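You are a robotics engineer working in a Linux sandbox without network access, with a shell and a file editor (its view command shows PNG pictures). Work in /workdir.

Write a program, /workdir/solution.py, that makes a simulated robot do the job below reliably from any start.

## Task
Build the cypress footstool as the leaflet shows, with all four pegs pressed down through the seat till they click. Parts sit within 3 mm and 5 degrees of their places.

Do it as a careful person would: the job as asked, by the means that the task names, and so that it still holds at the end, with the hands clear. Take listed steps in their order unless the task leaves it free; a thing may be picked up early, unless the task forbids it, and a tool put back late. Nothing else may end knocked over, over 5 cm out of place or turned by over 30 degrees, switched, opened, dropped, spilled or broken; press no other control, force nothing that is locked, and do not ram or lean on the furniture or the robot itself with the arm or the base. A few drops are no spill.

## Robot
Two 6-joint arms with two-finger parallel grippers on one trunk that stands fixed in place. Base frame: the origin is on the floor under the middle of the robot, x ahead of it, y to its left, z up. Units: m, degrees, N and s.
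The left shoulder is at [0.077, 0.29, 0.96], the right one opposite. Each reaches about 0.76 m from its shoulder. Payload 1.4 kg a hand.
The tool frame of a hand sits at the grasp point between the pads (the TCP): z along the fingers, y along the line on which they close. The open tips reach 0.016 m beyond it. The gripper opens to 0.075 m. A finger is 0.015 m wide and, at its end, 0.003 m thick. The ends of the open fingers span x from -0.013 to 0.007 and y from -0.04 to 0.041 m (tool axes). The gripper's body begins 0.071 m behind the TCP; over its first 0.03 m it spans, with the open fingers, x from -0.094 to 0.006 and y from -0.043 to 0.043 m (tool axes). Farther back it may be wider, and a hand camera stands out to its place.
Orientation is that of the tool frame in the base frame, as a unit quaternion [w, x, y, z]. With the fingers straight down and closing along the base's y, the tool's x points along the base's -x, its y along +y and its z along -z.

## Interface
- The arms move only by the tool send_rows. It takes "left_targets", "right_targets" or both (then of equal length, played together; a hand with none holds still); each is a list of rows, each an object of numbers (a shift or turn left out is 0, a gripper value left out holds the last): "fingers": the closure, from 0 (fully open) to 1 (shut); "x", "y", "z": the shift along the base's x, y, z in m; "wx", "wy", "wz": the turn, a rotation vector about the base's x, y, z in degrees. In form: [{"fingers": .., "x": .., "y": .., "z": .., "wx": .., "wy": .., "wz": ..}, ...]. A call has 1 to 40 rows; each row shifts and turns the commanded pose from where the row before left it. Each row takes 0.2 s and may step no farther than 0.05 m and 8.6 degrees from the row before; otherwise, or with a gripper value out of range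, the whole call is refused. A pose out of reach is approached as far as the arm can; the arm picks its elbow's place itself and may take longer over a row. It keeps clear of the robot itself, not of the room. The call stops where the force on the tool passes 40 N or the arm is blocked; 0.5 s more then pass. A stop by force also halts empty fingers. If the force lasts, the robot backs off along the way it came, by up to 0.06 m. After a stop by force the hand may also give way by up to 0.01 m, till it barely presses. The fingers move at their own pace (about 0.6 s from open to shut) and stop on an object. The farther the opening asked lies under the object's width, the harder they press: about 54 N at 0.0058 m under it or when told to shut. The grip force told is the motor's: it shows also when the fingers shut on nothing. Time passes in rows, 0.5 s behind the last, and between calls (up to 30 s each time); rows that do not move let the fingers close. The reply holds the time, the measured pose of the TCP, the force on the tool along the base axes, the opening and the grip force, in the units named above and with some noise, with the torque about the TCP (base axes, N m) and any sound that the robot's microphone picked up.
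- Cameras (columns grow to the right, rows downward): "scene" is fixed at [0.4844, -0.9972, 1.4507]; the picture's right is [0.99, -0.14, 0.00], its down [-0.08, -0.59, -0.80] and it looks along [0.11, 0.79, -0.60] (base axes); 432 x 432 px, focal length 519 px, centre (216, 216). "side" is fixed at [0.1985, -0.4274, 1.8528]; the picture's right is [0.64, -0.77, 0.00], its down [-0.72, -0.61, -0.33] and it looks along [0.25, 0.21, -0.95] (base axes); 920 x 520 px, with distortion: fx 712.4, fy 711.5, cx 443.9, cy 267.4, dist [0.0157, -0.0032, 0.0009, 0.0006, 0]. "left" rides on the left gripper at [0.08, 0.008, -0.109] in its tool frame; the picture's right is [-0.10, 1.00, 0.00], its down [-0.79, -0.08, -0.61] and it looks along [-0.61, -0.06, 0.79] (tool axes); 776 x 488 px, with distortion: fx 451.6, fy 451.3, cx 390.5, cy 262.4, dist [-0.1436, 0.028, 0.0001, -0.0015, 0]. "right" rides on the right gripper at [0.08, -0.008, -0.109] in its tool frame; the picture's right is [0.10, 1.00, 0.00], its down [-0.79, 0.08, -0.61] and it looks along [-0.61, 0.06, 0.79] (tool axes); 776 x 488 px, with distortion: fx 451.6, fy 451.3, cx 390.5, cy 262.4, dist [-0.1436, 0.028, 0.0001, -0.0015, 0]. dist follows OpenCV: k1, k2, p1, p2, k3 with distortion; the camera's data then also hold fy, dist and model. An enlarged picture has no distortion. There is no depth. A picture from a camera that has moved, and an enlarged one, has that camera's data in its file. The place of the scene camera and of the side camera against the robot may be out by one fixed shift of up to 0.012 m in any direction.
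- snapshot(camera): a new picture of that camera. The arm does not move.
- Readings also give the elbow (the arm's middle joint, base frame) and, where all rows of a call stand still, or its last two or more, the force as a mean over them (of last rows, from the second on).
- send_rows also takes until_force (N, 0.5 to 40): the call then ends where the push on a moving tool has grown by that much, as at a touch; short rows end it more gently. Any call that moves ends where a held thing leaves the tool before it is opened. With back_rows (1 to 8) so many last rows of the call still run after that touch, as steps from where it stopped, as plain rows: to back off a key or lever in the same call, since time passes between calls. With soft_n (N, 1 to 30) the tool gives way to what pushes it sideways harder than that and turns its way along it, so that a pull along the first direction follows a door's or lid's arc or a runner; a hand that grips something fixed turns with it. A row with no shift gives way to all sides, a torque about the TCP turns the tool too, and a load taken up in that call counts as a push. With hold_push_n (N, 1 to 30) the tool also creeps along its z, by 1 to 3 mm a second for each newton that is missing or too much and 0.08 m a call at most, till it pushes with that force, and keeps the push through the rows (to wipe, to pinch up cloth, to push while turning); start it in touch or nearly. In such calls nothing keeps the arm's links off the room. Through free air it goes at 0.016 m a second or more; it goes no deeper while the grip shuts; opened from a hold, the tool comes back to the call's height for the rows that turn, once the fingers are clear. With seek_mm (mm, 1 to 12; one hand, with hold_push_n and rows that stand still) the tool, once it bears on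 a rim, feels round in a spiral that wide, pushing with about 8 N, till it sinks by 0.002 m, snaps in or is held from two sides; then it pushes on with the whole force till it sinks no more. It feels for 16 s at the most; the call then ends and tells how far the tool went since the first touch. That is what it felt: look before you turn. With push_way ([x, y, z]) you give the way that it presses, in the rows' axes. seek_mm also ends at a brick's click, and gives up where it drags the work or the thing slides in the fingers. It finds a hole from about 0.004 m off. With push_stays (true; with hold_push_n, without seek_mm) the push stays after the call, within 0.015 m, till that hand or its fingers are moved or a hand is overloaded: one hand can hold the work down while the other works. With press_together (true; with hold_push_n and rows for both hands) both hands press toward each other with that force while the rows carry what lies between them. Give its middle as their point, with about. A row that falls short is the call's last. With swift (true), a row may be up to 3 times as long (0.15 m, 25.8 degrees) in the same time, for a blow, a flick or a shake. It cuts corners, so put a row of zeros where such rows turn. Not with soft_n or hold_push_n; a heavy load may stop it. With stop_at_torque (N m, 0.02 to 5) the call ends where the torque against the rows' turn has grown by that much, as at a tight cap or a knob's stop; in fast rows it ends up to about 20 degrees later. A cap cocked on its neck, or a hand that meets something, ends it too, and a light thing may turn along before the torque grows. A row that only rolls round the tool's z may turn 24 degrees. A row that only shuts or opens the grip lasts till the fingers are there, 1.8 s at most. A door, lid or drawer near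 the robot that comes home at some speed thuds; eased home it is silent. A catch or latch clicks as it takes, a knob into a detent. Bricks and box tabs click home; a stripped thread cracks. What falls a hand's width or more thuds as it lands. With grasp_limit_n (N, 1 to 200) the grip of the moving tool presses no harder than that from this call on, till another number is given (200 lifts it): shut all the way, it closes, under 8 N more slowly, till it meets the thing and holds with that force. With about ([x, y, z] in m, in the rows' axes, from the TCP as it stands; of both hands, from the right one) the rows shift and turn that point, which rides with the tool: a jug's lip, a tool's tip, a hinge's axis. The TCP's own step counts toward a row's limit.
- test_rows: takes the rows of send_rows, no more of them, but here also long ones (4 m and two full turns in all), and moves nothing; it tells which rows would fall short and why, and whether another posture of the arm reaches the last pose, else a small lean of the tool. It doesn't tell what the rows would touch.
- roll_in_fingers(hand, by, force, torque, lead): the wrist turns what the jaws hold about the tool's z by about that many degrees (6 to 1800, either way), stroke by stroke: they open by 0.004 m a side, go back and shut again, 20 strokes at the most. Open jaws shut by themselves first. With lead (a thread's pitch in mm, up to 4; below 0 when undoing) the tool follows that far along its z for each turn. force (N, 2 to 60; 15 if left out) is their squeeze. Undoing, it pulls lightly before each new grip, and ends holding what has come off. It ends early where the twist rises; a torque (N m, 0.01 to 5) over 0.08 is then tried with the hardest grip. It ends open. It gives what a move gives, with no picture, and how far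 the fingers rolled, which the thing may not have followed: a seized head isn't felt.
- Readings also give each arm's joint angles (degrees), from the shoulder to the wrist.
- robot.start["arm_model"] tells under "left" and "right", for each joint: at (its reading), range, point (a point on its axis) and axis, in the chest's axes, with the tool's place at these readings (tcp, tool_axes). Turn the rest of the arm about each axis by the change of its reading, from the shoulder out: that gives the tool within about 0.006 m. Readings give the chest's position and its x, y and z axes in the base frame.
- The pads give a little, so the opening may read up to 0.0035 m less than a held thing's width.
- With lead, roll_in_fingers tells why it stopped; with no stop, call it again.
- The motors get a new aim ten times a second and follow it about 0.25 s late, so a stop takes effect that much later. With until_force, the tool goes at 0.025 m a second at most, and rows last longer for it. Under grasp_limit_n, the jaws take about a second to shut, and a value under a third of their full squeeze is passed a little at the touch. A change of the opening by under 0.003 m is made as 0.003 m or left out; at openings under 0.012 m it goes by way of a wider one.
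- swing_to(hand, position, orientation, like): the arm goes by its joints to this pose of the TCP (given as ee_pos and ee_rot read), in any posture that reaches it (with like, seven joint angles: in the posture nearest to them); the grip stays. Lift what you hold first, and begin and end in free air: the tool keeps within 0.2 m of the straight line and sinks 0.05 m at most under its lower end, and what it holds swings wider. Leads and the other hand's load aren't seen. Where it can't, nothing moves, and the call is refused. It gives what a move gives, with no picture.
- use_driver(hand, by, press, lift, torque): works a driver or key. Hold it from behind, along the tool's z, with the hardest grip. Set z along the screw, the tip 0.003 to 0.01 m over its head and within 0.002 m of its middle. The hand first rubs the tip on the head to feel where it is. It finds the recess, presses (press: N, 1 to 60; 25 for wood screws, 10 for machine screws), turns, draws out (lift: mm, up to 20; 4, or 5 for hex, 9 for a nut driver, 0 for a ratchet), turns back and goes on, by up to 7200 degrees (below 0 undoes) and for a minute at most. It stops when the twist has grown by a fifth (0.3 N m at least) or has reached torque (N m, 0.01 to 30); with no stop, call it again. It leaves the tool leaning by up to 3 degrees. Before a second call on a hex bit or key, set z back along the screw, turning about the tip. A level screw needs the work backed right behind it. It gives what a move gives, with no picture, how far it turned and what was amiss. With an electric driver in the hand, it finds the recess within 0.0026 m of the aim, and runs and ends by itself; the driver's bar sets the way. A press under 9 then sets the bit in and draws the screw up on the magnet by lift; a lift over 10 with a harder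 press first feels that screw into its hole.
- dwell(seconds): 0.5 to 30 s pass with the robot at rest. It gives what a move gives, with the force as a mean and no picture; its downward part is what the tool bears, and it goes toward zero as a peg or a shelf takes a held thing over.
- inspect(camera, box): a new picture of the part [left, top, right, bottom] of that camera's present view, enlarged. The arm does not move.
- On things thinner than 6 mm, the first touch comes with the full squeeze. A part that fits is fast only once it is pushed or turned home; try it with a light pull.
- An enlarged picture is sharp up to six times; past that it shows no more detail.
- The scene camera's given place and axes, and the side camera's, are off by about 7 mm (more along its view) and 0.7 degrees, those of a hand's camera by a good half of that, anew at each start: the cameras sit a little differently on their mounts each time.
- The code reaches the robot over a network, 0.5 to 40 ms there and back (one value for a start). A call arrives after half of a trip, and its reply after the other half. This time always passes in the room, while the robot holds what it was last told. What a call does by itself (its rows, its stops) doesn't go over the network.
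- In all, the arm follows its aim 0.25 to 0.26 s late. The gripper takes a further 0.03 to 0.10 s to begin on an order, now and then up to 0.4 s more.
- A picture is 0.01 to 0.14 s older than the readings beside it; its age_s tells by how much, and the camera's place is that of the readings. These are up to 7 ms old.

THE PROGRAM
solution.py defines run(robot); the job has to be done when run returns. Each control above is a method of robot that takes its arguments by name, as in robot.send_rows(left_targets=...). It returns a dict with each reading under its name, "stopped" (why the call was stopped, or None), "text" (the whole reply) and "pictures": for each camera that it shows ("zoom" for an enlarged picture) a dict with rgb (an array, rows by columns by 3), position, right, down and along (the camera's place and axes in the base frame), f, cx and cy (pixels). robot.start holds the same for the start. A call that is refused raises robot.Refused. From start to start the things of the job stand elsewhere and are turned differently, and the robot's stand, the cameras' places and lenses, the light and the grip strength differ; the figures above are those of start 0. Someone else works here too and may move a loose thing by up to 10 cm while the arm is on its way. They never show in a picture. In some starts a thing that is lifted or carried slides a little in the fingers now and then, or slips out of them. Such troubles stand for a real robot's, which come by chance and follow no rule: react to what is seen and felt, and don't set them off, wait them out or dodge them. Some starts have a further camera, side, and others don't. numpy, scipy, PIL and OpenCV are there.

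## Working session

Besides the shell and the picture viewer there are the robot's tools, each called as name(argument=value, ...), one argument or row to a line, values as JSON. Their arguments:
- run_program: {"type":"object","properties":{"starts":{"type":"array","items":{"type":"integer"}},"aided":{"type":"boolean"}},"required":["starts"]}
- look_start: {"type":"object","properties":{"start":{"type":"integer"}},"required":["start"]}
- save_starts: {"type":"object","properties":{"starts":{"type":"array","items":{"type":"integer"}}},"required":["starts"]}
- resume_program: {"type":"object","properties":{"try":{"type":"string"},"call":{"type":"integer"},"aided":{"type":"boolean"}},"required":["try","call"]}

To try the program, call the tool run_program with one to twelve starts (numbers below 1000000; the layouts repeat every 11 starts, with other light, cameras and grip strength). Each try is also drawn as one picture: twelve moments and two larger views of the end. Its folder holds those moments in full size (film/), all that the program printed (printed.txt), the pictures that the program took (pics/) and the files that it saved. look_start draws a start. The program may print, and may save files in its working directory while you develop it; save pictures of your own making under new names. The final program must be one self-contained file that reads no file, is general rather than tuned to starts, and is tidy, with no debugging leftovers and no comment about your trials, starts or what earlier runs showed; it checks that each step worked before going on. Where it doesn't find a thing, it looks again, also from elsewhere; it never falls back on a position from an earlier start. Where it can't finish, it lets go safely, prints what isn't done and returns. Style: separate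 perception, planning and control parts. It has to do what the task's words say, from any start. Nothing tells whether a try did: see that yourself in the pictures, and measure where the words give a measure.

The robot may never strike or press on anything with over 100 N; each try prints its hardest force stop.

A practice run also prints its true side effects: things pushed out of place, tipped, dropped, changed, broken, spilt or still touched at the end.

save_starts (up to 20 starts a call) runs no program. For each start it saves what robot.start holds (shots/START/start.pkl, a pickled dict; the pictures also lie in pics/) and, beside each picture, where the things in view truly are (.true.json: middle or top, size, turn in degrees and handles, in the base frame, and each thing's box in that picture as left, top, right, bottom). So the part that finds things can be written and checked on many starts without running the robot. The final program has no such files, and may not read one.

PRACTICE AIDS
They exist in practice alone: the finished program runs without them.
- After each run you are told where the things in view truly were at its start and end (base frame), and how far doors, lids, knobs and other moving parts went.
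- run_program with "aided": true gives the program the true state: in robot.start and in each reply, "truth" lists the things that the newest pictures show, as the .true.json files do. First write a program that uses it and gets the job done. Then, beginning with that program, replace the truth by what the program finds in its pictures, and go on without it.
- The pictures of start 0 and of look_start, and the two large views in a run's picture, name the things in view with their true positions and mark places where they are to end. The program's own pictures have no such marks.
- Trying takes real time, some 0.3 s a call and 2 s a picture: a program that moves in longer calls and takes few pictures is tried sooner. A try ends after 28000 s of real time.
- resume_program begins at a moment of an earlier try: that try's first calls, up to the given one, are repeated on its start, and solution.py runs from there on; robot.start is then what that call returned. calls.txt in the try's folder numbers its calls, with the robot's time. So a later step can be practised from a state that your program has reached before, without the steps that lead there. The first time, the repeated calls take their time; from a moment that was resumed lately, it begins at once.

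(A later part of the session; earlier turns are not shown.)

View /workdir/view/m1.png

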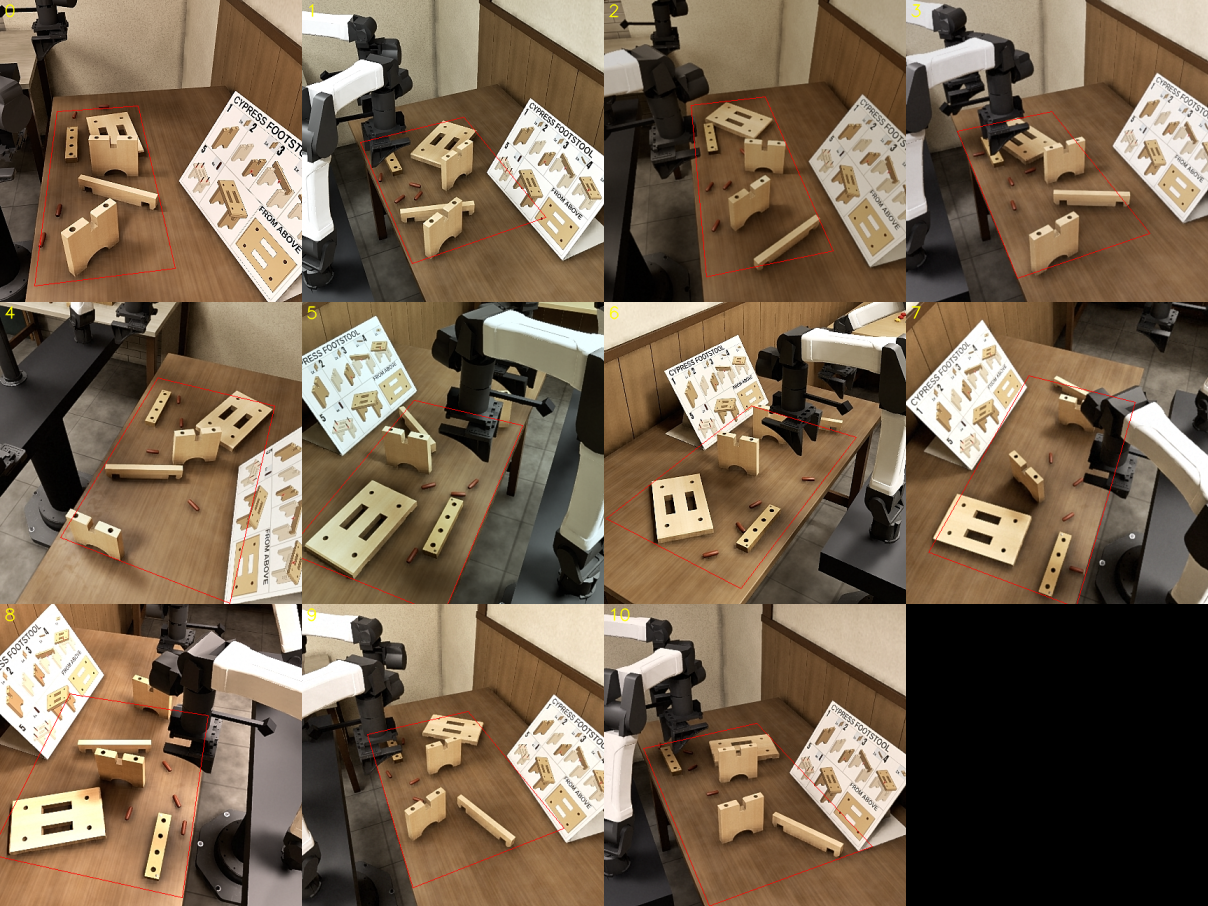

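```bash
cd /workdir && for d in runs/015_start*; do echo $d; grep '^= site' $d/log.txt | grep 'built 4' | head -1 | cut -c1-260;  grep '^= site' $d/log.txt | grep -o '{[0-9]: [0-9.]*}' | tr '\n' ' '; echo; grep TROUBLE $d/log.txt | cut -c1-150; done; cat dev/log.sh; cat src/c_arm.py | sed -n 95,251p
```

```text
runs/015_start22
= site [418.9 -248.0 740.0] y90.1 t0.0 built 4 leg[0.7 -0.7 -0.0] y-0.1 t0.0 leg[-1.1 -0.7 0.0] y-0.0 t0.0 rail[-1.4 -0.5 1.0] y-0.2 t0.2 seat[-0.0 -0.1 0.0] y-0.0 t0.1   
{0: 24.2} {1: 24.4} {3: 24.2} {2: 24.1} 
!! TROUBLE at 184 the peg slipped out of the fingers < fit_in bring approach travel follow send
runs/015_start23
= site [398.3 -98.9 740.0] y89.9 t0.0 built 4 leg[0.3 -1.3 0.1] y0.0 t0.0 leg[0.4 -1.4 0.0] y0.1 t0.0 rail[0.6 -1.0 0.7] y0.7 t0.6 seat[0.1 0.1 0.1] y-0.0 t0.0   
{1: 24.0} {3: 23.5} {2: 23.2} {0: 23.5} 
!! TROUBLE at 11 the peg is not where it was expected < take look
!! TROUBLE at 52 the peg slipped out of the fingers < put_down bring approach travel follow send
runs/015_start25
= site [380.0 -198.6 740.0] y90.0 t0.0 built 4 leg[0.7 -0.1 -0.0] y-0.2 t0.0 leg[-0.9 0.2 0.0] y0.1 t0.0 rail[-1.7 0.3 0.9] y-0.2 t0.3 seat[-0.4 -0.2 -0.6] y-0.0 t0.2   
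{3: 22.9} {1: 24.1} {0: 23.9} {2: 23.3} 
runs/015_start26
= site [503.1 -122.1 740.0] y120.6 t0.0 built 4 leg[0.0 -0.4 -0.0] y-0.0 t0.1 leg[0.4 -0.4 0.0] y0.1 t0.0 rail[0.2 -0.7 1.1] y0.1 t0.6 seat[-0.2 -0.1 0.5] y-0.0 t0.1   
{1: 23.8} {2: 23.2} {2: 31.6} {3: 23.4} {0: 23.7} 
!! TROUBLE at 192 the seat is not where it was expected < drag look
!! TROUBLE at 341 the peg does not go in < fit_in
!! TROUBLE at 402 a peg did not click < press
runs/015_start27
= site [380.4 -125.1 740.0] y89.8 t0.0 built 4 leg[0.0 -0.1 0.0] y0.4 t0.0 leg[0.2 0.4 0.1] y0.3 t0.0 rail[1.1 -0.6 0.7] y0.4 t0.3 seat[-0.0 0.1 -0.0] y0.0 t0.1   
{0: 24.8} {2: 23.3} {2: 39.5} {2: 39.4} {2: 39.4} {2: 39.4} 
!! TROUBLE at 147 the seat is not where it was < glance
!! TROUBLE at 260 the peg slipped out of the fingers < fit_in bring approach travel follow send
!! TROUBLE at 288 a peg did not click < press
!! TROUBLE at 312 a peg did not click < press
!! TROUBLE at 336 a peg did not click < press
!! TROUBLE at 361 a peg did not click < press
!! TROUBLE at 384 a peg did not click < press
runs/015_start28
= site [419.5 -75.8 740.0] y105.2 t0.0 built 4 leg[0.2 -1.0 0.0] y-0.2 t0.0 leg[-0.4 -0.3 0.1] y-0.4 t0.0 rail[0.2 -0.9 1.0] y0.4 t0.6 seat[-0.0 0.1 0.1] y0.0 t0.0   
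{2: 22.7} {3: 23.7} {1: 23.6} {0: 23.9} 
!! TROUBLE at 135 the peg slipped out of the fingers < fit_in bring approach travel follow send
!! TROUBLE at 203 the peg slipped out of the fingers < fit_in bring approach travel follow send
!! TROUBLE at 243 the peg slipped out of the fingers < fit_in bring approach travel follow send
!! TROUBLE at 315 the peg slipped out of the fingers < put_down bring approach travel follow send
runs/015_start29
= site [381.0 -200.1 740.0] y90.5 t0.0 built 4 leg[0.5 1.4 0.0] y-0.3 t0.0 leg[0.5 1.0 0.0] y-0.2 t0.0 rail[-0.1 1.9 1.4] y-0.2 t0.1 seat[0.1 -0.2 0.5] y0.0 t0.1   
{3: 23.1} {1: 19.4} {1: 18.9} {1: 23.8} {0: 24.5} {2: 24.5} 
!! TROUBLE at 224 the peg slipped out of the fingers < fit_in bring approach travel follow send
!! TROUBLE at 273 a peg did not click < press
!! TROUBLE at 296 a peg did not click < press
runs/015_start31
= site [378.7 -199.4 740.0] y90.1 t0.0 built 4 leg[0.6 -0.6 -0.0] y-0.2 t0.0 leg[-0.4 -0.2 0.1] y-0.3 t0.0 rail[1.2 -1.0 0.8] y0.3 t0.4 seat[0.1 0.1 -0.2] y-0.0 t0.1   
{3: 22.8} {0: 24.0} {2: 22.8} {1: 23.8} 
!! TROUBLE at 120 the seat is not where it was expected < take look
#!/bin/bash
# dev/log.sh RUNDIR [from-pattern]
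grep -v "^  File\|^    [a-z~^]\|^          " /workdir/runs/$1/log.txt | sed "s/the commanded pose.*//; s/\['stopped in row.*//; s/np.float64//g; s/'until_force'/uf/" | cut -c1-${W:-230}

def lump(low_end, high_end):
    """Eight corners from two rectangles (x from, x to, y from, y to, z)."""
    return np.array([[[(end[i], end[j], end[4]) for j in (2, 3)] for i in (0, 1)] for end in (low_end, high_end)], float)


def box_lump(low, high):
    return lump(*[(low[0], high[0], low[1], high[1], z) for z in (low[2], high[2])])


def lump_points(lumps, spacing):
    """Points spread over the skin of some lumps."""
    points = []
    for corners in lumps:
        shares = [np.linspace(0, 1, int(np.linalg.norm(np.diff(corners, axis=k), axis=-1).max() / spacing) + 2) for k in range(3)]
        a, b, c = (grid.ravel() for grid in np.meshgrid(*shares))
        skin = (a % 1 == 0) | (b % 1 == 0) | (c % 1 == 0)
        points.append(np.einsum("in,jn,kn,ijkd->nd", [1 - a, a], [1 - b, b], [1 - c, c], corners)[skin])
    points = np.vstack(points)
    _, kept = np.unique(np.rint(points / spacing), axis=0, return_index=True)
    return np.vstack([points[kept], np.reshape(lumps, (-1, 3))])


def finger_lumps(opening):
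    cuts = [(-0.008, 0.007, 0.003, FINGER_REACH), (-0.029, 0.008, 0.0065, -0.012), (-0.058, 0.008, 0.02, -0.045)]
    ends = [(back, front, opening / 2 - 0.0005, opening / 2 + thick, z) for back, front, thick, z in cuts]
    return [lump(a, b) * [1, side, 1] for a, b in zip(ends, ends[1:]) for side in (-1, 1)]


def palm_lumps(opening):
    """The fingers' roots and slides, and the gripper's body."""
    inner, outer = opening / 2, opening / 2 + 0.023
    root = lump((-0.058, 0.008, inner, outer, -0.045), (-0.096, 0.008, inner, outer, -0.055))
    wide = max(outer, 0.043)
    return [root, root * [1, -1, 1], box_lump((-0.096, -wide, -0.09), (0.008, wide, -0.062))]


MOTOR_LUMPS = [box_lump((-0.074, -0.03, -0.2), (-0.014, 0.03, -0.09))]
CAMERA_LUMPS = [box_lump((-0.014, -0.012, -0.13), (0.08, 0.012, -0.118)), box_lump((0.078, -0.02, -0.14), (0.108, 0.02, -0.107))]
ARM_LUMPS = {1: box_lump((-0.04, -0.05, 0), (0.04, 0.05, 0.3)), 2: box_lump((-0.03, -0.04, 0.01), (0.28, 0.04, 0.1)),
             3: box_lump((-0.03, -0.04, -0.035), (0.105, 0.04, 0.095))}


class Fingers(Shape):
    """The dark outline that a hand's camera sees of its own open fingers."""

    # Each edge: start, end (y counted from the finger's inner face), samples, and the way out of the finger.
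    EDGES = [((8.1, 22.0, -51.3), (7.5, 6.4, -12.3), 12, (0, 10, 0)), ((7.5, 6.4, -12.3), (7.1, 2.1, 13.9), 9, (0, 10, 0)),
             ((4.1, -0.7, 15.3), (-6.9, -0.6, 14.7), 5, (0, 0, 10)), ((-6.8, -1.2, 12.1), (-38.9, 0.6, -24.9), 14, (-10, 0, 8))]

    def __init__(self, opening):
        super().__init__(np.zeros((1, 2, 3)))
        rows = []
        for start, end, count, out in self.EDGES:
            way = np.subtract(end, start)
            rows += [np.array([start + share * way + Y * opening * 500, way, out]) / 1000 * [1, side, 1]
                     for share in np.linspace(0.1, 0.9, count) for side in (-1, 1)]
        self.rows = np.array(rows)

    def outline(self, eye):
        return self.rows[:, 0], unit(self.rows[:, 1]), self.rows[:, 2]


class Arm:
    """One arm's readings, with a running estimate (a Kalman filter) of how far they lie from the truth.

    The errors are a lasting and a passing offset of each joint, in radians, and a shift of the whole arm.
    """

    SPREADS = np.r_[np.radians([2.5] * 6 + [0.5] * 6), 0.008, 0.008, 0.003]
    PASSING = slice(6, 12)
    MEMORY = 80.0  # degrees of joint travel over which the passing offsets are renewed

    def __init__(self, hand, reply):
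        self.hand = hand
        self.errors, self.covariance = np.zeros(15), np.diag(self.SPREADS ** 2)
        self.tool = Frame(np.eye(4))
        self.joints = None
        self.load = self.in_hand = self.grip = self.origin = None  # what it holds, how, and where that was taken from
        self.failures = []  # joint readings at which a move has failed
        self.read(reply)

    def read(self, reply):
        rotation = Rotation.from_quat(np.roll(reply[self.hand + "_ee_rot"], -1)).as_matrix()
        self.reading = pose(rotation, reply[self.hand + "_ee_pos"])
        self.opening, self.force = reply[self.hand + "_width"], np.array(reply[self.hand + "_contact_force"])
        joints = solve_joints(self.hand, self.reading)
        if np.isnan(joints).any():
            angles, side = np.delete(reply[self.hand + "_joint angles"], 2), SIDES[self.hand]
            joints = (angles - [0, 0, 90, 0, 90, 0]) * [-side, 1, 1, 1, side, -side]
        if self.joints is not None:
            self.forget(np.abs(joints - self.joints).sum())
        self.joints = joints
        self._place()

    def forget(self, travel):
        kept = np.ones(15)
        kept[self.PASSING] = math.exp(-travel / self.MEMORY)
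        self.errors = self.errors * kept
        self.covariance = self.covariance * np.outer(kept, kept) + np.diag(self.SPREADS ** 2 * (1 - kept ** 2))

    @property
    def offsets(self):
        return np.degrees(self.errors[:6] + self.errors[self.PASSING])

    def links(self, joints=None):
        """The true poses of the links and the tool at these joint readings."""
        joints = self.joints if joints is None else joints
        return [shift(*self.errors[12:]) @ link for link in link_poses(self.hand, joints + self.offsets)]

    def solve(self, tools):
        """The joint readings at which the tool truly has these poses."""
        moved = np.array(tools)
        moved[..., :3, 3] -= self.errors[12:]
        return solve_joints(self.hand, moved) - self.offsets

    def room(self, joints):
        """Degrees left to the end of a joint's range, or millimetres to the robot's body if these are fewer."""
        rows = np.reshape(joints, (-1, 6))
        room = joint_room(rows)
        near = room > -10
        room[near] = np.minimum(room[near], 1000 * body_gap(self.hand, tool_pose(self.hand, rows[near])))
        return room.reshape(np.shape(joints)[:-1])

    def failures_near(self, joints):
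        return sum((np.abs(joints - failure).max(-1) < 6 for failure in self.failures), np.zeros(np.shape(joints)[:-1]))

    def _slopes(self, joints=None):
        slopes = joint_slopes(self.hand, (self.joints if joints is None else joints) + self.offsets)
        return np.hstack([slopes, slopes, np.eye(6)[:, :3]])

    def tool_doubt(self):
        """The covariance of the tool's shift and turn along the base axes."""
        slopes = self._slopes()
        return slopes @ self.covariance @ slopes.T + np.diag([2e-4] * 3 + [1e-3] * 3) ** 2

    def height_doubt(self, joints):
        """The spread of the tool's true height at other joint readings."""
        slopes = self._slopes(joints)[2]
        return math.sqrt(slopes[:6] @ self.covariance[:6, :6] @ slopes[:6] + (slopes ** 2 * self.SPREADS ** 2)[self.PASSING].sum())

    def learn(self, seen, doubt):
        """Takes in a pose of the tool, with its covariance, that a fit found from this estimate."""
        before = self.tool_doubt()
        gain = self.covariance @ self._slopes().T @ np.linalg.inv(before)
        for _ in range(3):
            step, spin = difference(self.links()[-1], seen)
            self.errors = self.errors + gain @ np.r_[step, np.radians(spin)]
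        self.covariance = self.covariance - gain @ (before - doubt) @ gain.T
        self._place()

    def _place(self):
        self.tool.pose = self.links()[-1]
        if self.load is not None:
            self.load.pose = self.tool.pose @ self.in_hand
```

```bash
cd /workdir && for s in 23 29; do W=200 dev/log.sh 015_start$s | awk '/^fit_in/{n++} n==3' | awk '/^== step/{exit} {print}' | tail -22; echo; done
```

```text
fit_in left   
   203 276s l n29 cmd[-179.3 -269.6 131.0] 127.5d got[-175.9 -267.1 132.7] F[-3 2 -3] w35.7 g55    
 look 206 lri 0.9s S* 0.92/689 d[3.5 0.2 -4.3] 1.4 L 0.80/205 d[0.2 0.3 0.0] 0.1 L 0.86/146 d[0.4 -0.1 0.0] 0.2 r 0.59/60 tool l[3.3 0.2 -4.2] 1.1 s[4 4 5]
   207 278s l n2 cmd[-8.4 -3.2 -16.1] 1.6d got[-8.1 -2.4 -16.0] F[3 -3 -2] w35.7 g55    
 look 210 lri 0.9s S* 0.93/680 d[0.7 1.7 -2.5] 0.5 L 0.93/145 L 0.99/119 r 0.57/31 tool l[0.7 1.6 -2.4] 0.5 s[3 2 3]
   211 280s l n1 cmd[-0.7 -2.2 1.4] 0.5d got[-0.9 -1.7 0.8] F[1 -1 -3] w35.7 g55    
 look 214 lri 0.8s S* 0.93/695 L 0.95/145 L 0.99/120 r 0.63/31 tool
   215 282s l n1 cmd[0.5 -0.4 -0.6] 0.3d got[0.4 -1.5 0.2] F[-1 1 -4] w35.7 g55    
   216 282s l n1 cmd[0.1 0.7 -0.5] 0.1d got[-1.3 1.1 -2.0] F[1 -3 -2] w35.7 g56    
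   217 283s l n1 cmd[0.9 0.0 0.6] 0.0d got[2.3 -0.3 1.4] F[-4 2 -3] w35.7 g55    
   218 284s l n1 cmd[-0.5 0.2 -0.3] 0.1d got[-1.2 0.2 -0.7] F[1 -1 -4] w35.7 g55    
   219 287s l n11 cmd[0.0 -0.0 -10.8] 0.0d got[-0.6 0.9 -7.5] F[-1 0 -2] w35.7 g56 {uf: 8} STOP in row 11 (left hand): touch  
let_go left 
   220 288s l n1 cmd[0.0 0.0 0.0] 0.0d got[-0.1 0.0 0.0] F[-1 0 -0] w54.7 g0    
   221 289s l n3 cmd[0.1 16.0 39.9] 0.0d got[-0.1 16.1 38.2] F[-0 0 -1] w54.7 g0    
 look 224 lri 0.8s S 0.95/811 d[-0.4 -0.7 0.4] 0.3 L 0.94/140 L 0.99/113 tool l[-1.6 -1.8 -0.3] 0.3 s[3 3 3]

 look 128 lri 1.3s S* 0.72/704 d[2.3 0.9 -0.6] 0.2 L 0.96/68 L 0.81/58 tool l[2.2 1.1 -0.2] 0.2 s[3 3 4]
   129 146s l n1 cmd[-2.2 -1.1 1.5] 0.3d got[-3.3 -1.3 1.8] F[-2 3 -4] w35.3 g56    
   130 146s l n1 cmd[0.7 0.2 -0.6] 0.3d got[0.4 -0.8 2.2] F[-0 1 -3] w35.3 g56    
   131 147s l n1 cmd[0.5 0.8 -2.0] 0.3d got[1.1 0.4 -2.4] F[-2 1 -4] w35.3 g56    
   132 148s l n1 cmd[-0.1 0.6 -0.7] 0.2d got[0.5 1.6 -1.8] F[-3 3 -4] w35.3 g56    
 look 135 lri 1.4s S* 0.80/733 d[-2.3 -1.2 -1.1] 0.3 L 0.97/68 L 0.92/59 tool l[-2.1 -0.7 6.3] 0.5 s[2 2 4]
   136 150s l n1 cmd[1.6 0.5 1.6] 0.4d got[0.5 0.2 -0.1] F[1 -1 -4] w35.3 g56    
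   137 151s l n1 cmd[0.7 0.2 1.0] 0.2d got[0.4 0.1 1.4] F[0 -1 -4] w35.3 g56    
   138 152s l n1 cmd[0.4 0.2 0.2] 0.1d got[0.1 0.1 0.0] F[1 -2 -2] w35.3 g56    
   139 153s l n1 cmd[0.3 0.1 0.2] 0.1d got[0.4 0.2 0.2] F[-0 -0 -2] w35.3 g56    
 look 142 lri 0.7s S* 0.88/743 d[-0.5 0.7 -2.0] 0.2 L 0.96/71 L 0.98/63 tool l[-0.4 -1.6 -1.9] 0.2 s[1 1 1]
   143 154s l n1 cmd[0.6 -0.6 1.0] 0.1d got[1.4 -1.0 3.6] F[-2 2 -3] w35.3 g56    
   144 155s l n1 cmd[-0.5 0.2 -1.7] 0.2d got[-1.0 -0.2 -1.9] F[3 -3 -2] w35.3 g56    
   145 156s l n1 cmd[0.1 0.3 -0.6] 0.2d got[0.8 0.7 -0.2] F[-2 2 -3] w35.3 g56    
   146 157s l n1 cmd[-0.4 -0.1 -0.5] 0.1d got[-1.0 -0.1 -3.0] F[2 -3 -3] w35.3 g56    
   147 158s l n1 cmd[0.1 -0.0 1.2] 0.2d got[0.3 0.2 1.3] F[-1 3 -4] w35.3 g56    
   148 158s l n1 cmd[-0.0 -0.2 0.4] 0.1d got[0.1 -0.1 0.2] F[-0 0 -3] w35.3 g56    
   149 161s l n11 cmd[0.0 -0.0 -10.6] 0.0d got[0.3 -1.5 -6.0] F[1 -3 2] w35.3 g56 {uf: 8}   
let_go left 
   150 162s l n1 cmd[0.0 0.0 0.0] 0.0d got[1.2 -2.4 2.5] F[-1 2 1] w55.2 g0    
   151 163s l n4 cmd[0.3 35.8 38.0] 0.1d got[1.4 32.5 37.8] F[2 -2 2] w55.2 g0    
 look 154 lri 0.6s S 0.89/875 d[0.7 1.3 -0.3] 0.6 L 0.97/66 L 0.92/57 tool
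```

```bash
cd /workdir && W=170 dev/log.sh 015_start29 | awk '/^press/{n++} n>=2 && n<=4' | grep -v '^park\|^survey\|^withdraw' | cut -c1-150 | head -90
```

```text
press   stool [380.5 -199.9 740.0] y-89.2 t0.0 
   257 305s r n19 cmd[28.4 40.0 -5.2] 113.1d got[28.1 39.6 -5.7] F[-0 -0 -0] w0.0 g41    
 look 258 r 0.3s S 0.89/321 tool r[-0.3 1.2 0.7] 0.3 s[3 3 3]
   259 307s r n2 cmd[0.5 0.5 -15.3] 0.5d got[0.1 1.3 -14.3] F[0 0 1] w0.0 g42    
 look 260 r 0.3s S 0.88/323 tool
   261 308s r n1 cmd[0.5 -0.6 -2.9] 0.3d got[0.5 -1.1 -1.7] F[-0 0 1] w0.0 g42    
   262 309s r n4 cmd[-0.2 -0.3 -1.7] 0.2d got[0.0 -0.4 -0.3] F[0 -0 5] w0.0 g41    
   263 310s r n4 cmd[-0.2 -0.3 -1.9] 0.2d got[-0.6 0.4 -0.7] F[0 0 12] w0.0 g42    
   264 312s r n4 cmd[-0.3 -0.3 -2.4] 0.2d got[-0.3 -0.1 -0.8] F[1 0 19] w0.0 g42    
   265 313s r n4 cmd[-0.3 -0.3 -2.4] 0.2d got[-0.4 0.2 -0.8] F[-0 -0 25] w0.0 g42    
   266 314s r n4 cmd[-0.3 -0.3 -2.4] 0.2d got[-1.7 -0.4 -1.8] F[1 -1 26] w0.0 g42    
   267 316s r n4 cmd[-0.4 -0.3 -3.4] 0.2d got[-0.9 0.1 -2.3] F[0 -1 30] w0.0 g42    
   268 317s r n4 cmd[-0.4 -0.3 -3.9] 0.2d got[-0.4 0.9 -0.8] F[0 -0 38] w0.0 g41    
   269 319s r n6 cmd[2.0 2.0 10.8] 1.5d got[2.4 0.0 5.3] F[0 -1 22] w0.0 g41    
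   270 320s r n2 cmd[2.1 -0.1 16.0] 0.5d got[4.3 -0.5 9.2] F[-2 -0 -1] w0.0 g42    
 look 273 rcl 1.3s P 1.00/38 d[-0.0 -0.0 1.6] 13.0 S 0.85/794 d[-0.2 -0.4 -0.0] 0.3 tool l[0.3 0.9 -0.0] 0.5 s[2 2 3] r[0.3 0.6 0.3] 0.2 s[2 2 2]
!! TROUBLE at 273 a peg did not click < press
== step at call 273 320s 13:09:36
   274 323s r n3 cmd[0.6 0.0 40.0] 0.0d got[0.6 0.4 38.2] F[0 -0 -1] w0.0 g41    
   275 324s l n6 cmd[44.2 168.4 4.8] 27.8d got[44.3 167.6 4.0] F[-0 -0 -1] w74.7 g0    
   276 326s r n7 cmd[-106.8 -12.3 26.4] 39.5d got[-105.7 -12.8 27.9] F[1 1 0] w75.0 g0    
 look 280 iclr 1.2s B 0.90/254 P 1.00/63 P 0.89/28 S 0.88/632 P 1.00/9 tool l[2.6 -1.1 0.4] 0.8 s[3 3 3] r[-0.5 0.1 0.8] 0.4 s[3 2 3]
= site [380.4 -199.8 740.0] y90.5 t0.0 built 4 {1: 18.9} {3} 
   281 330s l n6 cmd[-46.7 -166.8 -4.5] 26.9d got[-46.9 -166.3 -3.5] F[0 1 1] w74.7 g0    
press   stool [380.4 -199.8 740.0] y-89.5 t0.0 
   282 332s r n5 cmd[104.3 15.3 -60.3] 14.0d got[103.3 15.5 -60.5] F[0 -1 -1] w0.0 g46    
 look 283 r 1.0s S 0.75/456 tool r[0.2 0.4 -0.5] 0.4 s[3 3 3]
   284 334s r n1 cmd[0.9 -0.4 -11.5] 0.3d got[1.1 -0.2 -10.9] F[0 0 0] w0.0 g45    
 look 285 r 0.9s S 0.75/467 tool r[0.1 0.4 0.3] 0.2 s[1 1 1]
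   286 335s r n1 cmd[-0.4 -0.5 -2.9] 0.3d got[-0.5 -0.6 -2.1] F[-1 -1 2] w0.0 g45    
   287 337s r n4 cmd[-0.4 0.3 -1.7] 0.3d got[-0.9 -0.2 -0.8] F[2 0 9] w0.0 g45    
   288 338s r n4 cmd[-0.4 0.4 -2.5] 0.3d got[-0.1 -0.3 -0.5] F[-1 0 11] w0.0 g45    
   289 339s r n4 cmd[-0.4 0.3 -2.1] 0.3d got[-0.5 -0.5 -0.2] F[0 0 18] w0.0 g45    
   290 341s r n4 cmd[-0.4 0.4 -1.9] 0.3d got[-0.5 -1.0 -0.9] F[0 -1 23] w0.0 g46    
   291 342s r n4 cmd[-0.5 0.3 -2.5] 0.3d got[-0.7 -0.5 -1.3] F[0 -1 25] w0.0 g45    
   292 343s r n4 cmd[-0.5 0.3 -2.8] 0.2d got[-1.3 -0.1 -2.2] F[1 0 27] w0.0 g45    
   293 345s r n6 cmd[2.5 -2.0 7.8] 1.5d got[2.5 0.1 4.1] F[1 -0 18] w0.0 g45    
   294 346s r n2 cmd[1.9 2.7 16.1] 1.6d got[3.6 5.3 10.5] F[-1 0 -0] w0.0 g46    
 look 296 rc 0.6s P 1.00/36 d[0.8 0.4 -3.2] 13.6 S 0.75/653 d[-0.5 -0.3 0.0] 0.1 tool r[-0.4 0.6 -0.1] 0.2 s[2 2 2]
!! TROUBLE at 296 a peg did not click < press
== step at call 296 346s 13:10:44
   297 348s r n3 cmd[0.6 0.1 40.0] 0.0d got[-0.2 0.1 39.5] F[-0 0 -1] w0.0 g46    
   298 350s l n6 cmd[45.3 168.5 4.2] 26.6d got[46.2 168.1 4.1] F[-1 -1 -1] w74.7 g0    
   299 351s r n5 cmd[-107.0 -16.9 24.3] 13.4d got[-105.9 -16.7 25.3] F[0 0 1] w75.0 g0    
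 look 303 iclr 0.8s B 0.90/254 P 0.98/63 P 0.88/25 S 0.89/634 P 1.00/6 tool l[2.9 -0.6 -0.3] 0.8 s[3 3 3] r[-0.5 0.4 0.7] 0.3 s[3 2 3]
= site [380.2 -199.8 740.0] y90.5 t0.0 built 4 {1: 23.8} {3} 
   304 355s l n6 cmd[-46.6 -168.4 -4.9] 26.1d got[-47.3 -168.2 -5.0] F[1 0 0] w74.7 g0    
press   stool [380.2 -199.8 740.0] y-89.5 t0.0 
   305 356s r n5 cmd[103.5 13.4 -64.9] 13.9d got[101.0 13.4 -65.1] F[1 -0 0] w0.0 g45    
 look 306 r 0.2s S 0.82/422 tool r[0.2 0.5 0.3] 0.2 s[3 3 3]
   307 357s r n1 cmd[2.1 -0.3 -12.4] 0.3d got[3.0 -0.2 -12.3] F[-1 -1 0] w0.0 g45    
 look 308 r 0.2s S 0.82/411 tool r[-0.4 0.5 0.2] 0.2 s[1 1 1]
   309 358s r n1 cmd[-0.4 -0.6 -2.3] 0.0d got[-0.1 -0.4 -1.8] F[-1 0 2] w0.0 g46    
   310 360s r n4 cmd[-0.3 0.1 -1.7] 0.2d got[-1.7 0.2 -1.4] F[1 0 4] w0.0 g45    
   311 361s r n4 cmd[-0.3 0.1 -2.8] 0.2d got[-0.3 0.5 -2.5] F[-1 -0 3] w0.0 g45    
   312 362s r n4 cmd[-0.0 -0.0 -2.3] 0.0d got[-0.3 -0.5 -1.8] F[-0 0 4] w0.0 g46    
   313 364s r n4 cmd[-0.1 0.0 -1.9] 0.0d got[-1.3 -0.1 -2.7] F[-1 -0 6] w0.0 g46    
   314 365s r n4 cmd[-0.3 0.1 -3.5] 0.1d got[-0.2 -0.2 -1.7] F[1 -0 10] w0.0 g45    
   315 366s r n4 cmd[-0.4 0.1 -3.0] 0.2d got[-0.1 0.0 -2.6] F[0 0 10] w0.0 g45    
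   316 368s r n4 cmd[-0.1 0.0 -2.6] 0.0d got[-0.1 -0.3 -2.0] F[0 0 10] w0.0 g45   heard: snap ['heard']
   317 369s r n4 cmd[-0.1 0.0 -2.0] 0.0d got[-0.1 0.4 -1.8] F[-0 -1 13] w0.0 g45    
   318 370s r n4 cmd[1.2 -0.4 3.4] 0.7d got[0.2 0.1 0.7] F[0 -0 5] w0.0 g46    
   319 372s r n3 cmd[3.9 -0.1 30.4] 0.9d got[7.5 -0.5 28.0] F[-0 0 -1] w0.0 g45    
== step at call 319 372s 13:11:46
= site [380.4 -200.0 740.0] y90.6 t0.0 built 4  {1, 3} 
   320 375s r n10 cmd[-106.4 -14.7 66.1] 61.0d got[-105.3 -14.2 66.2] F[1 0 1] w75.0 g0    
 look 322 ir 0.7s B 0.93/87 P 1.00/26 S 0.89/463 P 1.00/6 tool r[0.4 -1.0 -0.1] 0.3 s[3 2 3]
take left peg [307.2 248.0 746.0] y-173.3 t90.0  
   323 379s l n13 cmd[84.0 -54.0 -203.1] 78.4d got[82.9 -54.0 -203.5] F[0 -0 0] w32.5 g0    
 look 324 l 0.2s P 1.00/39 d[0.4 -0.7 -0.0] 0.9 tool l[1.2 -1.9 2.0] 0.6 s[5 3 3]
   325 380s l n1 cmd[0.4 0.5 -1.8] 1.3d got[1.4 0.2 -1.4] F[-0 -0 0] w32.5 g0    
   326 381s l n2 cmd[-1.1 0.3 -29.1] 0.4d got[-1.5 0.4 -28.6] F[1 0 1] w32.5 g0    
 look 327 l 0.2s P 1.00/39 tool l[0.6 0.5 0.6] 0.3 s[3 2 1]
   328 382s l n1 cmd[-0.1 -0.7 -3.9] 0.3d got[-0.1 -0.5 -3.9] F[0 -0 1] w32.5 g0    
   329 384s l n8 cmd[-0.0 0.0 -8.0] 0.0d got[-0.1 -0.2 -0.1] F[1 -1 3] w32.5 g0 {uf: 8} STOP in row 4 (left hand): touch  
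   330 385s l n1 cmd[0.0 0.0 0.0] 0.0d got[0.1 -0.2 0.2] F[0 -0 0] w10.5 g59    
   331 386s l n2 cmd[0.2 -0.0 24.9] 0.0d got[-0.4 0.3 22.7] F[-0 0 -1] w10.5 g59    
put_down left  
   332 391s l n24 cmd[147.5 -12.1 -2.3] 56.2d got[148.7 -11.7 -0.4] F[-1 -0 1] w10.5 g59    
 look 334 li 0.7s P* 1.00/21 d[2.0 -3.8 -0.5] 0.9 tool l[2.1 -3.4 0.9] 0.3 s[4 4 4]
   335 393s l n2 cmd[-1.7 2.9 -19.4] 1.0d got[-1.5 2.2 -19.0] F[0 -0 -1] w10.5 g58    
   336 396s l n15 cmd[-0.0 0.0 -14.2] 0.0d got[-0.8 -0.1 -4.6] F[0 -0 1] w10.5 g58 {uf: 8} STOP in row 12 (left hand): touch  
let_go left 
   337 397s l n1 cmd[0.0 0.0 0.0] 0.0d got[-2.9 1.5 0.2] F[-1 1 2] w31.6 g0    
   338 398s l n3 cmd[0.9 0.3 33.8] 0.0d got[4.0 -0.9 31.1] F[1 -0 -0] w31.6 g0    
 look 339 l 0.2s P 1.00/39 d[1.9 -0.9 0.3] 0.2 tool l[0.3 0.7 -0.1] 0.3 s[3 2 2]
== step at call 339 398s 13:12:44
= site [380.0 -199.4 740.0] y90.3 t0.0 built 4  {1, 3} 
   340 403s l n19 cmd[-227.0 62.2 205.9] 120.3d got[-227.0 62.7 208.1] F[0 -1 -0] w75.0 g0    
 look 342 il 0.5s B 0.95/33 P 1.00/10 S 0.92/374 P 0.98/25 tool l[-0.5 -0.3 0.0] 0.4 s[2 2 3]
```

```bash
cd /workdir && W=170 dev/log.sh 015_start26 | awk '/^press/{n++} n==2 || n==3' | grep -v '^park\|^survey\|^withdraw' | cut -c1-130 | head -48; sed -n 40,93p src/c_arm.py
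```

```text
press   stool [505.1 -121.9 740.0] y-59.6 t0.0 
   388 478s r n19 cmd[34.1 -21.0 -6.6] 118.2d got[34.8 -20.6 -3.6] F[-3 -2 -2] w0.0 g35    
 look 389 r 0.3s S 0.87/88 d[-0.5 1.1 -0.0] 0.2 tool r[-0.3 0.9 -0.1] 0.3 s[3 4 5]
   390 479s r n2 cmd[-1.0 0.6 -24.0] 0.5d got[-1.9 -0.1 -26.7] F[2 1 3] w0.0 g36    
   391 480s r n1 cmd[0.5 0.5 1.5] 0.2d got[1.7 1.0 3.4] F[-2 -1 -0] w0.0 g35    
 look 392 r 0.3s S 0.91/82 tool r[-0.4 1.3 -1.0] 0.3 s[2 3 3]
   393 481s r n1 cmd[-0.4 -1.6 -1.8] 0.4d got[-1.4 -1.2 -2.7] F[-0 0 0] w0.0 g35    
   394 482s r n1 cmd[0.6 -0.2 0.5] 0.0d got[0.2 -0.6 0.7] F[-1 -0 -0] w0.0 g35    
   395 482s r n1 cmd[0.5 0.2 0.1] 0.0d got[1.0 0.5 0.3] F[-4 -1 -1] w0.0 g35    
   396 484s r n5 cmd[-3.7 -2.4 -5.6] 1.4d got[-2.0 -2.2 -4.3] F[-1 -1 2] w0.0 g35    
   397 486s r n6 cmd[-3.7 -2.3 -9.4] 1.4d got[-1.9 -1.9 -6.6] F[0 0 4] w0.0 g34    
   398 487s r n6 cmd[7.5 4.9 4.3] 2.8d got[1.8 1.5 0.8] F[-3 0 1] w0.0 g34    
   399 488s r n2 cmd[1.8 2.5 24.8] 1.3d got[4.1 4.4 24.5] F[-1 -1 -0] w0.0 g35    
 look 402 rlc 0.9s P 0.97/30 d[-1.2 -0.7 -6.3] 25.4 S 0.92/495 d[-0.7 -1.0 -0.0] 0.1 tool l[-0.7 0.6 0.7] 0.3 s[2 2 3] r[1.3 -1.9 
!! TROUBLE at 402 a peg did not click < press
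== step at call 402 488s 13:16:41
   403 491s r n3 cmd[-0.3 -0.2 39.9] 0.0d got[0.0 0.4 39.0] F[-4 -2 -1] w0.0 g35    
   404 492s l n6 cmd[22.5 78.9 -3.2] 28.5d got[23.8 79.2 -2.8] F[-1 0 -1] w74.8 g0    
   405 495s r n12 cmd[-271.6 -279.6 18.8] 23.6d got[-270.9 -279.3 19.8] F[1 0 1] w74.7 g0    
 look 409 iclr 1.4s B 0.98/273 P 0.96/67 P 0.91/31 P 0.81/15 S 0.94/605 tool l[-0.5 -0.2 1.1] 0.4 s[3 2 3] r[-0.4 2.1 -0.1] 0.4 s[
= site [504.5 -121.6 740.0] y120.5 t0.0 built 4 {2: 31.6} {1} 
   410 499s l n5 cmd[-20.2 -81.4 60.8] 21.7d got[-21.4 -80.8 59.9] F[0 0 0] w74.8 g0    
press   stool [504.5 -121.6 740.0] y-59.5 t0.0 
   411 502s r n12 cmd[271.4 274.3 -65.0] 38.1d got[270.3 273.3 -65.0] F[2 1 0] w0.0 g35    
 look 412 r 0.4s S 1.00/55 tool r[-0.2 -0.6 -0.9] 0.5 s[3 4 5]
   413 504s r n2 cmd[-1.1 4.6 -15.6] 0.7d got[-1.3 3.9 -16.3] F[3 2 2] w0.0 g35    
 look 414 r 0.3s S 0.98/87 tool r[0.8 -0.6 -0.9] 0.0 s[2 2 3]
   415 505s r n1 cmd[-0.7 1.4 -0.4] 0.3d got[1.1 1.3 -0.1] F[1 0 -0] w0.0 g36    
   416 505s r n1 cmd[-1.1 0.0 -0.2] 0.1d got[-1.3 0.4 -0.6] F[2 2 3] w0.0 g35    
   417 507s r n5 cmd[-3.5 -2.5 -5.4] 1.4d got[-1.8 -0.6 -1.8] F[1 2 5] w0.0 g35    
   418 508s r n5 cmd[-2.8 -2.0 -5.9] 1.1d got[-0.6 0.0 -2.3] F[0 -1 9] w0.0 g35    
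   419 510s r n6 cmd[-3.3 -2.4 -7.0] 1.2d got[0.0 0.0 -2.2] F[-1 -0 13] w0.0 g35    
   420 512s r n5 cmd[-2.6 -1.9 -5.7] 1.0d got[-0.5 -0.5 -5.6] F[1 -0 13] w0.0 g35   heard: snap ['heard']
   421 513s r n5 cmd[-0.6 -0.5 -6.2] 0.2d got[0.0 -0.3 -1.4] F[-0 -1 18] w0.0 g36    
   422 516s r n9 cmd[12.8 9.1 17.1] 4.8d got[0.4 1.5 3.3] F[-2 -2 4] w0.0 g35    
   423 516s r n2 cmd[2.1 -0.6 25.0] 0.6d got[3.8 -0.5 22.5] F[-1 -1 -0] w0.0 g35    
== step at call 423 516s 13:17:42
= site [504.3 -121.8 740.0] y120.5 t0.0 built 4  {1, 2} 
   424 518s l n4 cmd[-1.6 1.2 -58.2] 14.1d got[-1.6 0.6 -57.9] F[1 0 1] w74.8 g0    
 look 426 il 0.6s B 1.00/95 P 1.00/16 P 0.85/34 S 0.75/220 tool l[-0.2 -0.0 -1.3] 0.4 s[2 2 3]
take right peg [507.4 89.1 746.0] y-0.6 t90.0  
   427 522s r n14 cmd[-41.1 117.2 -94.0] 60.9d got[-40.8 116.5 -94.5] F[-1 -1 -0] w32.0 g0    
 look 428 r 0.5s P 0.75/38 d[-0.7 2.1 0.0] 1.2 tool r[-0.7 1.9 -2.7] 0.5 s[4 4 6]
   429 524s r n4 cmd[-9.2 1.3 -35.7] 10.1d got[-9.9 1.7 -37.2] F[1 2 -0] w32.0 g0    
 look 430 r 0.5s P 0.63/33 d[0.7 -0.6 -0.0] 3.7 s 0.65/60 tool r[0.1 -1.5 -3.3] 0.5 s[4 4 5]
   431 525s r n1 cmd[1.0 -2.2 -2.2] 3.8d got[0.9 -1.8 -2.4] F[0 1 0] w32.0 g0    
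   432 527s r n4 cmd[34.3 1.0 -29.3] 0.5d got[34.7 -0.2 -27.9] F[-0 -1 1] w32.0 g0    
 look 433 r 0.2s  tool r[-0.8 0.6 0.3] 0.2 s[3 4 5]
def tool_pose(hand, joints):
    return link_poses(hand, joints)[-1]


def solve_joints(hand, tools):
    """The joint angles for tool poses; NaN where they are too far off."""
    wrist = tools[..., :3, :] @ inverse(FLANGE)[:, 3]
    x, y, z = np.moveaxis(wrist - [SWING_AXIS[0], SIDES[hand] * SWING_AXIS[1], SHOULDER_HIGH], -1, 0)
    swing = np.arctan2(y, x)
    cosine, sine = np.cos(swing)[..., None], np.sin(swing)[..., None]
    outward = cosine * tools[..., 0, :3] + sine * tools[..., 1, :3]
    sideways = cosine * tools[..., 1, :3] - sine * tools[..., 0, :3]
    yaw, pitch = np.arcsin(sideways[..., 2].clip(-1, 1)), np.arctan2(-tools[..., 2, 2], outward[..., 2])
    over = np.sin(pitch)[..., None] * outward + np.cos(pitch)[..., None] * tools[..., 2, :3]
    roll = np.arctan2(over[..., 1], -over[..., 0])
    out, up = np.hypot(x, y) - SHOULDER_OUT - WRIST * np.cos(pitch), z + WRIST * np.sin(pitch)
    forearm = math.hypot(*FOREARM)
    stretch = (out ** 2 + up ** 2 - UPPER_ARM ** 2 - forearm ** 2) / (2 * UPPER_ARM * forearm)
    bend = np.arccos(np.where(np.abs(stretch) <= 1, stretch, np.nan))
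    shoulder = np.arctan2(out, up) - np.arctan2(forearm * np.sin(bend), UPPER_ARM + forearm * np.cos(bend))
    elbow = bend - math.atan2(*FOREARM)
    return np.degrees(np.stack([swing, shoulder, elbow, pitch - shoulder - elbow, yaw, roll], -1))


def joint_room(joints):
    """Degrees left to the nearest end of a joint's range."""
    return np.nan_to_num(np.minimum(joints - JOINT_LOW, JOINT_HIGH - joints).min(-1), nan=-90)


def body_gap(hand, tools):
    """How far hands are from the bar under the shoulders, the arms' feet and the other upper arm, which the robot keeps them off."""
    x, y, z = np.moveaxis(spread_over(tools, HAND_BALLS[:, :3]), -1, 0)
    bar = np.hypot(np.maximum(x - 0.16, 0), np.maximum(z - 0.842, 0))
    foot = np.hypot(np.maximum(np.hypot(x - 0.05, np.abs(y) - SWING_AXIS[1]) - 0.065, 0), np.maximum(z - 0.995, 0))
    other_arm = np.hypot(x - SWING_AXIS[0], y + SIDES[hand] * SWING_AXIS[1]) - 0.12
    return (np.min([bar, foot, other_arm], 0) - HAND_BALLS[:, 3]).min(-1)


def joint_slopes(hand, joints):
    """How the tool shifts and turns per radian of each joint."""
    *links, tool = link_poses(hand, joints)
    axes = np.array([link[:3, k] for link, k in zip(links, JOINT_AXES)])
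    return np.hstack([np.cross(axes, [tool[:3, 3] - link[:3, 3] for link in links]), axes]).T


def joint_give(hand, joints, point, force):
    """The degrees by which the joints must be sent further for a point of the tool to push with a force."""
    lever_arm = tool_pose(hand, joints)[:3, :3] @ point
    return np.degrees(joint_slopes(hand, joints).T @ np.r_[force, np.cross(lever_arm, force)] / JOINT_STIFFNESS)


def pointing(facing, lean=0.0, roll=0.0):
    """A tool rotation: fingers down, camera looking along the heading, fingers leaning that way and to its left."""
    return turn(Z, facing) @ turn(X, roll) @ turn(Y, -lean) @ np.diag([-1.0, 1, -1])
```

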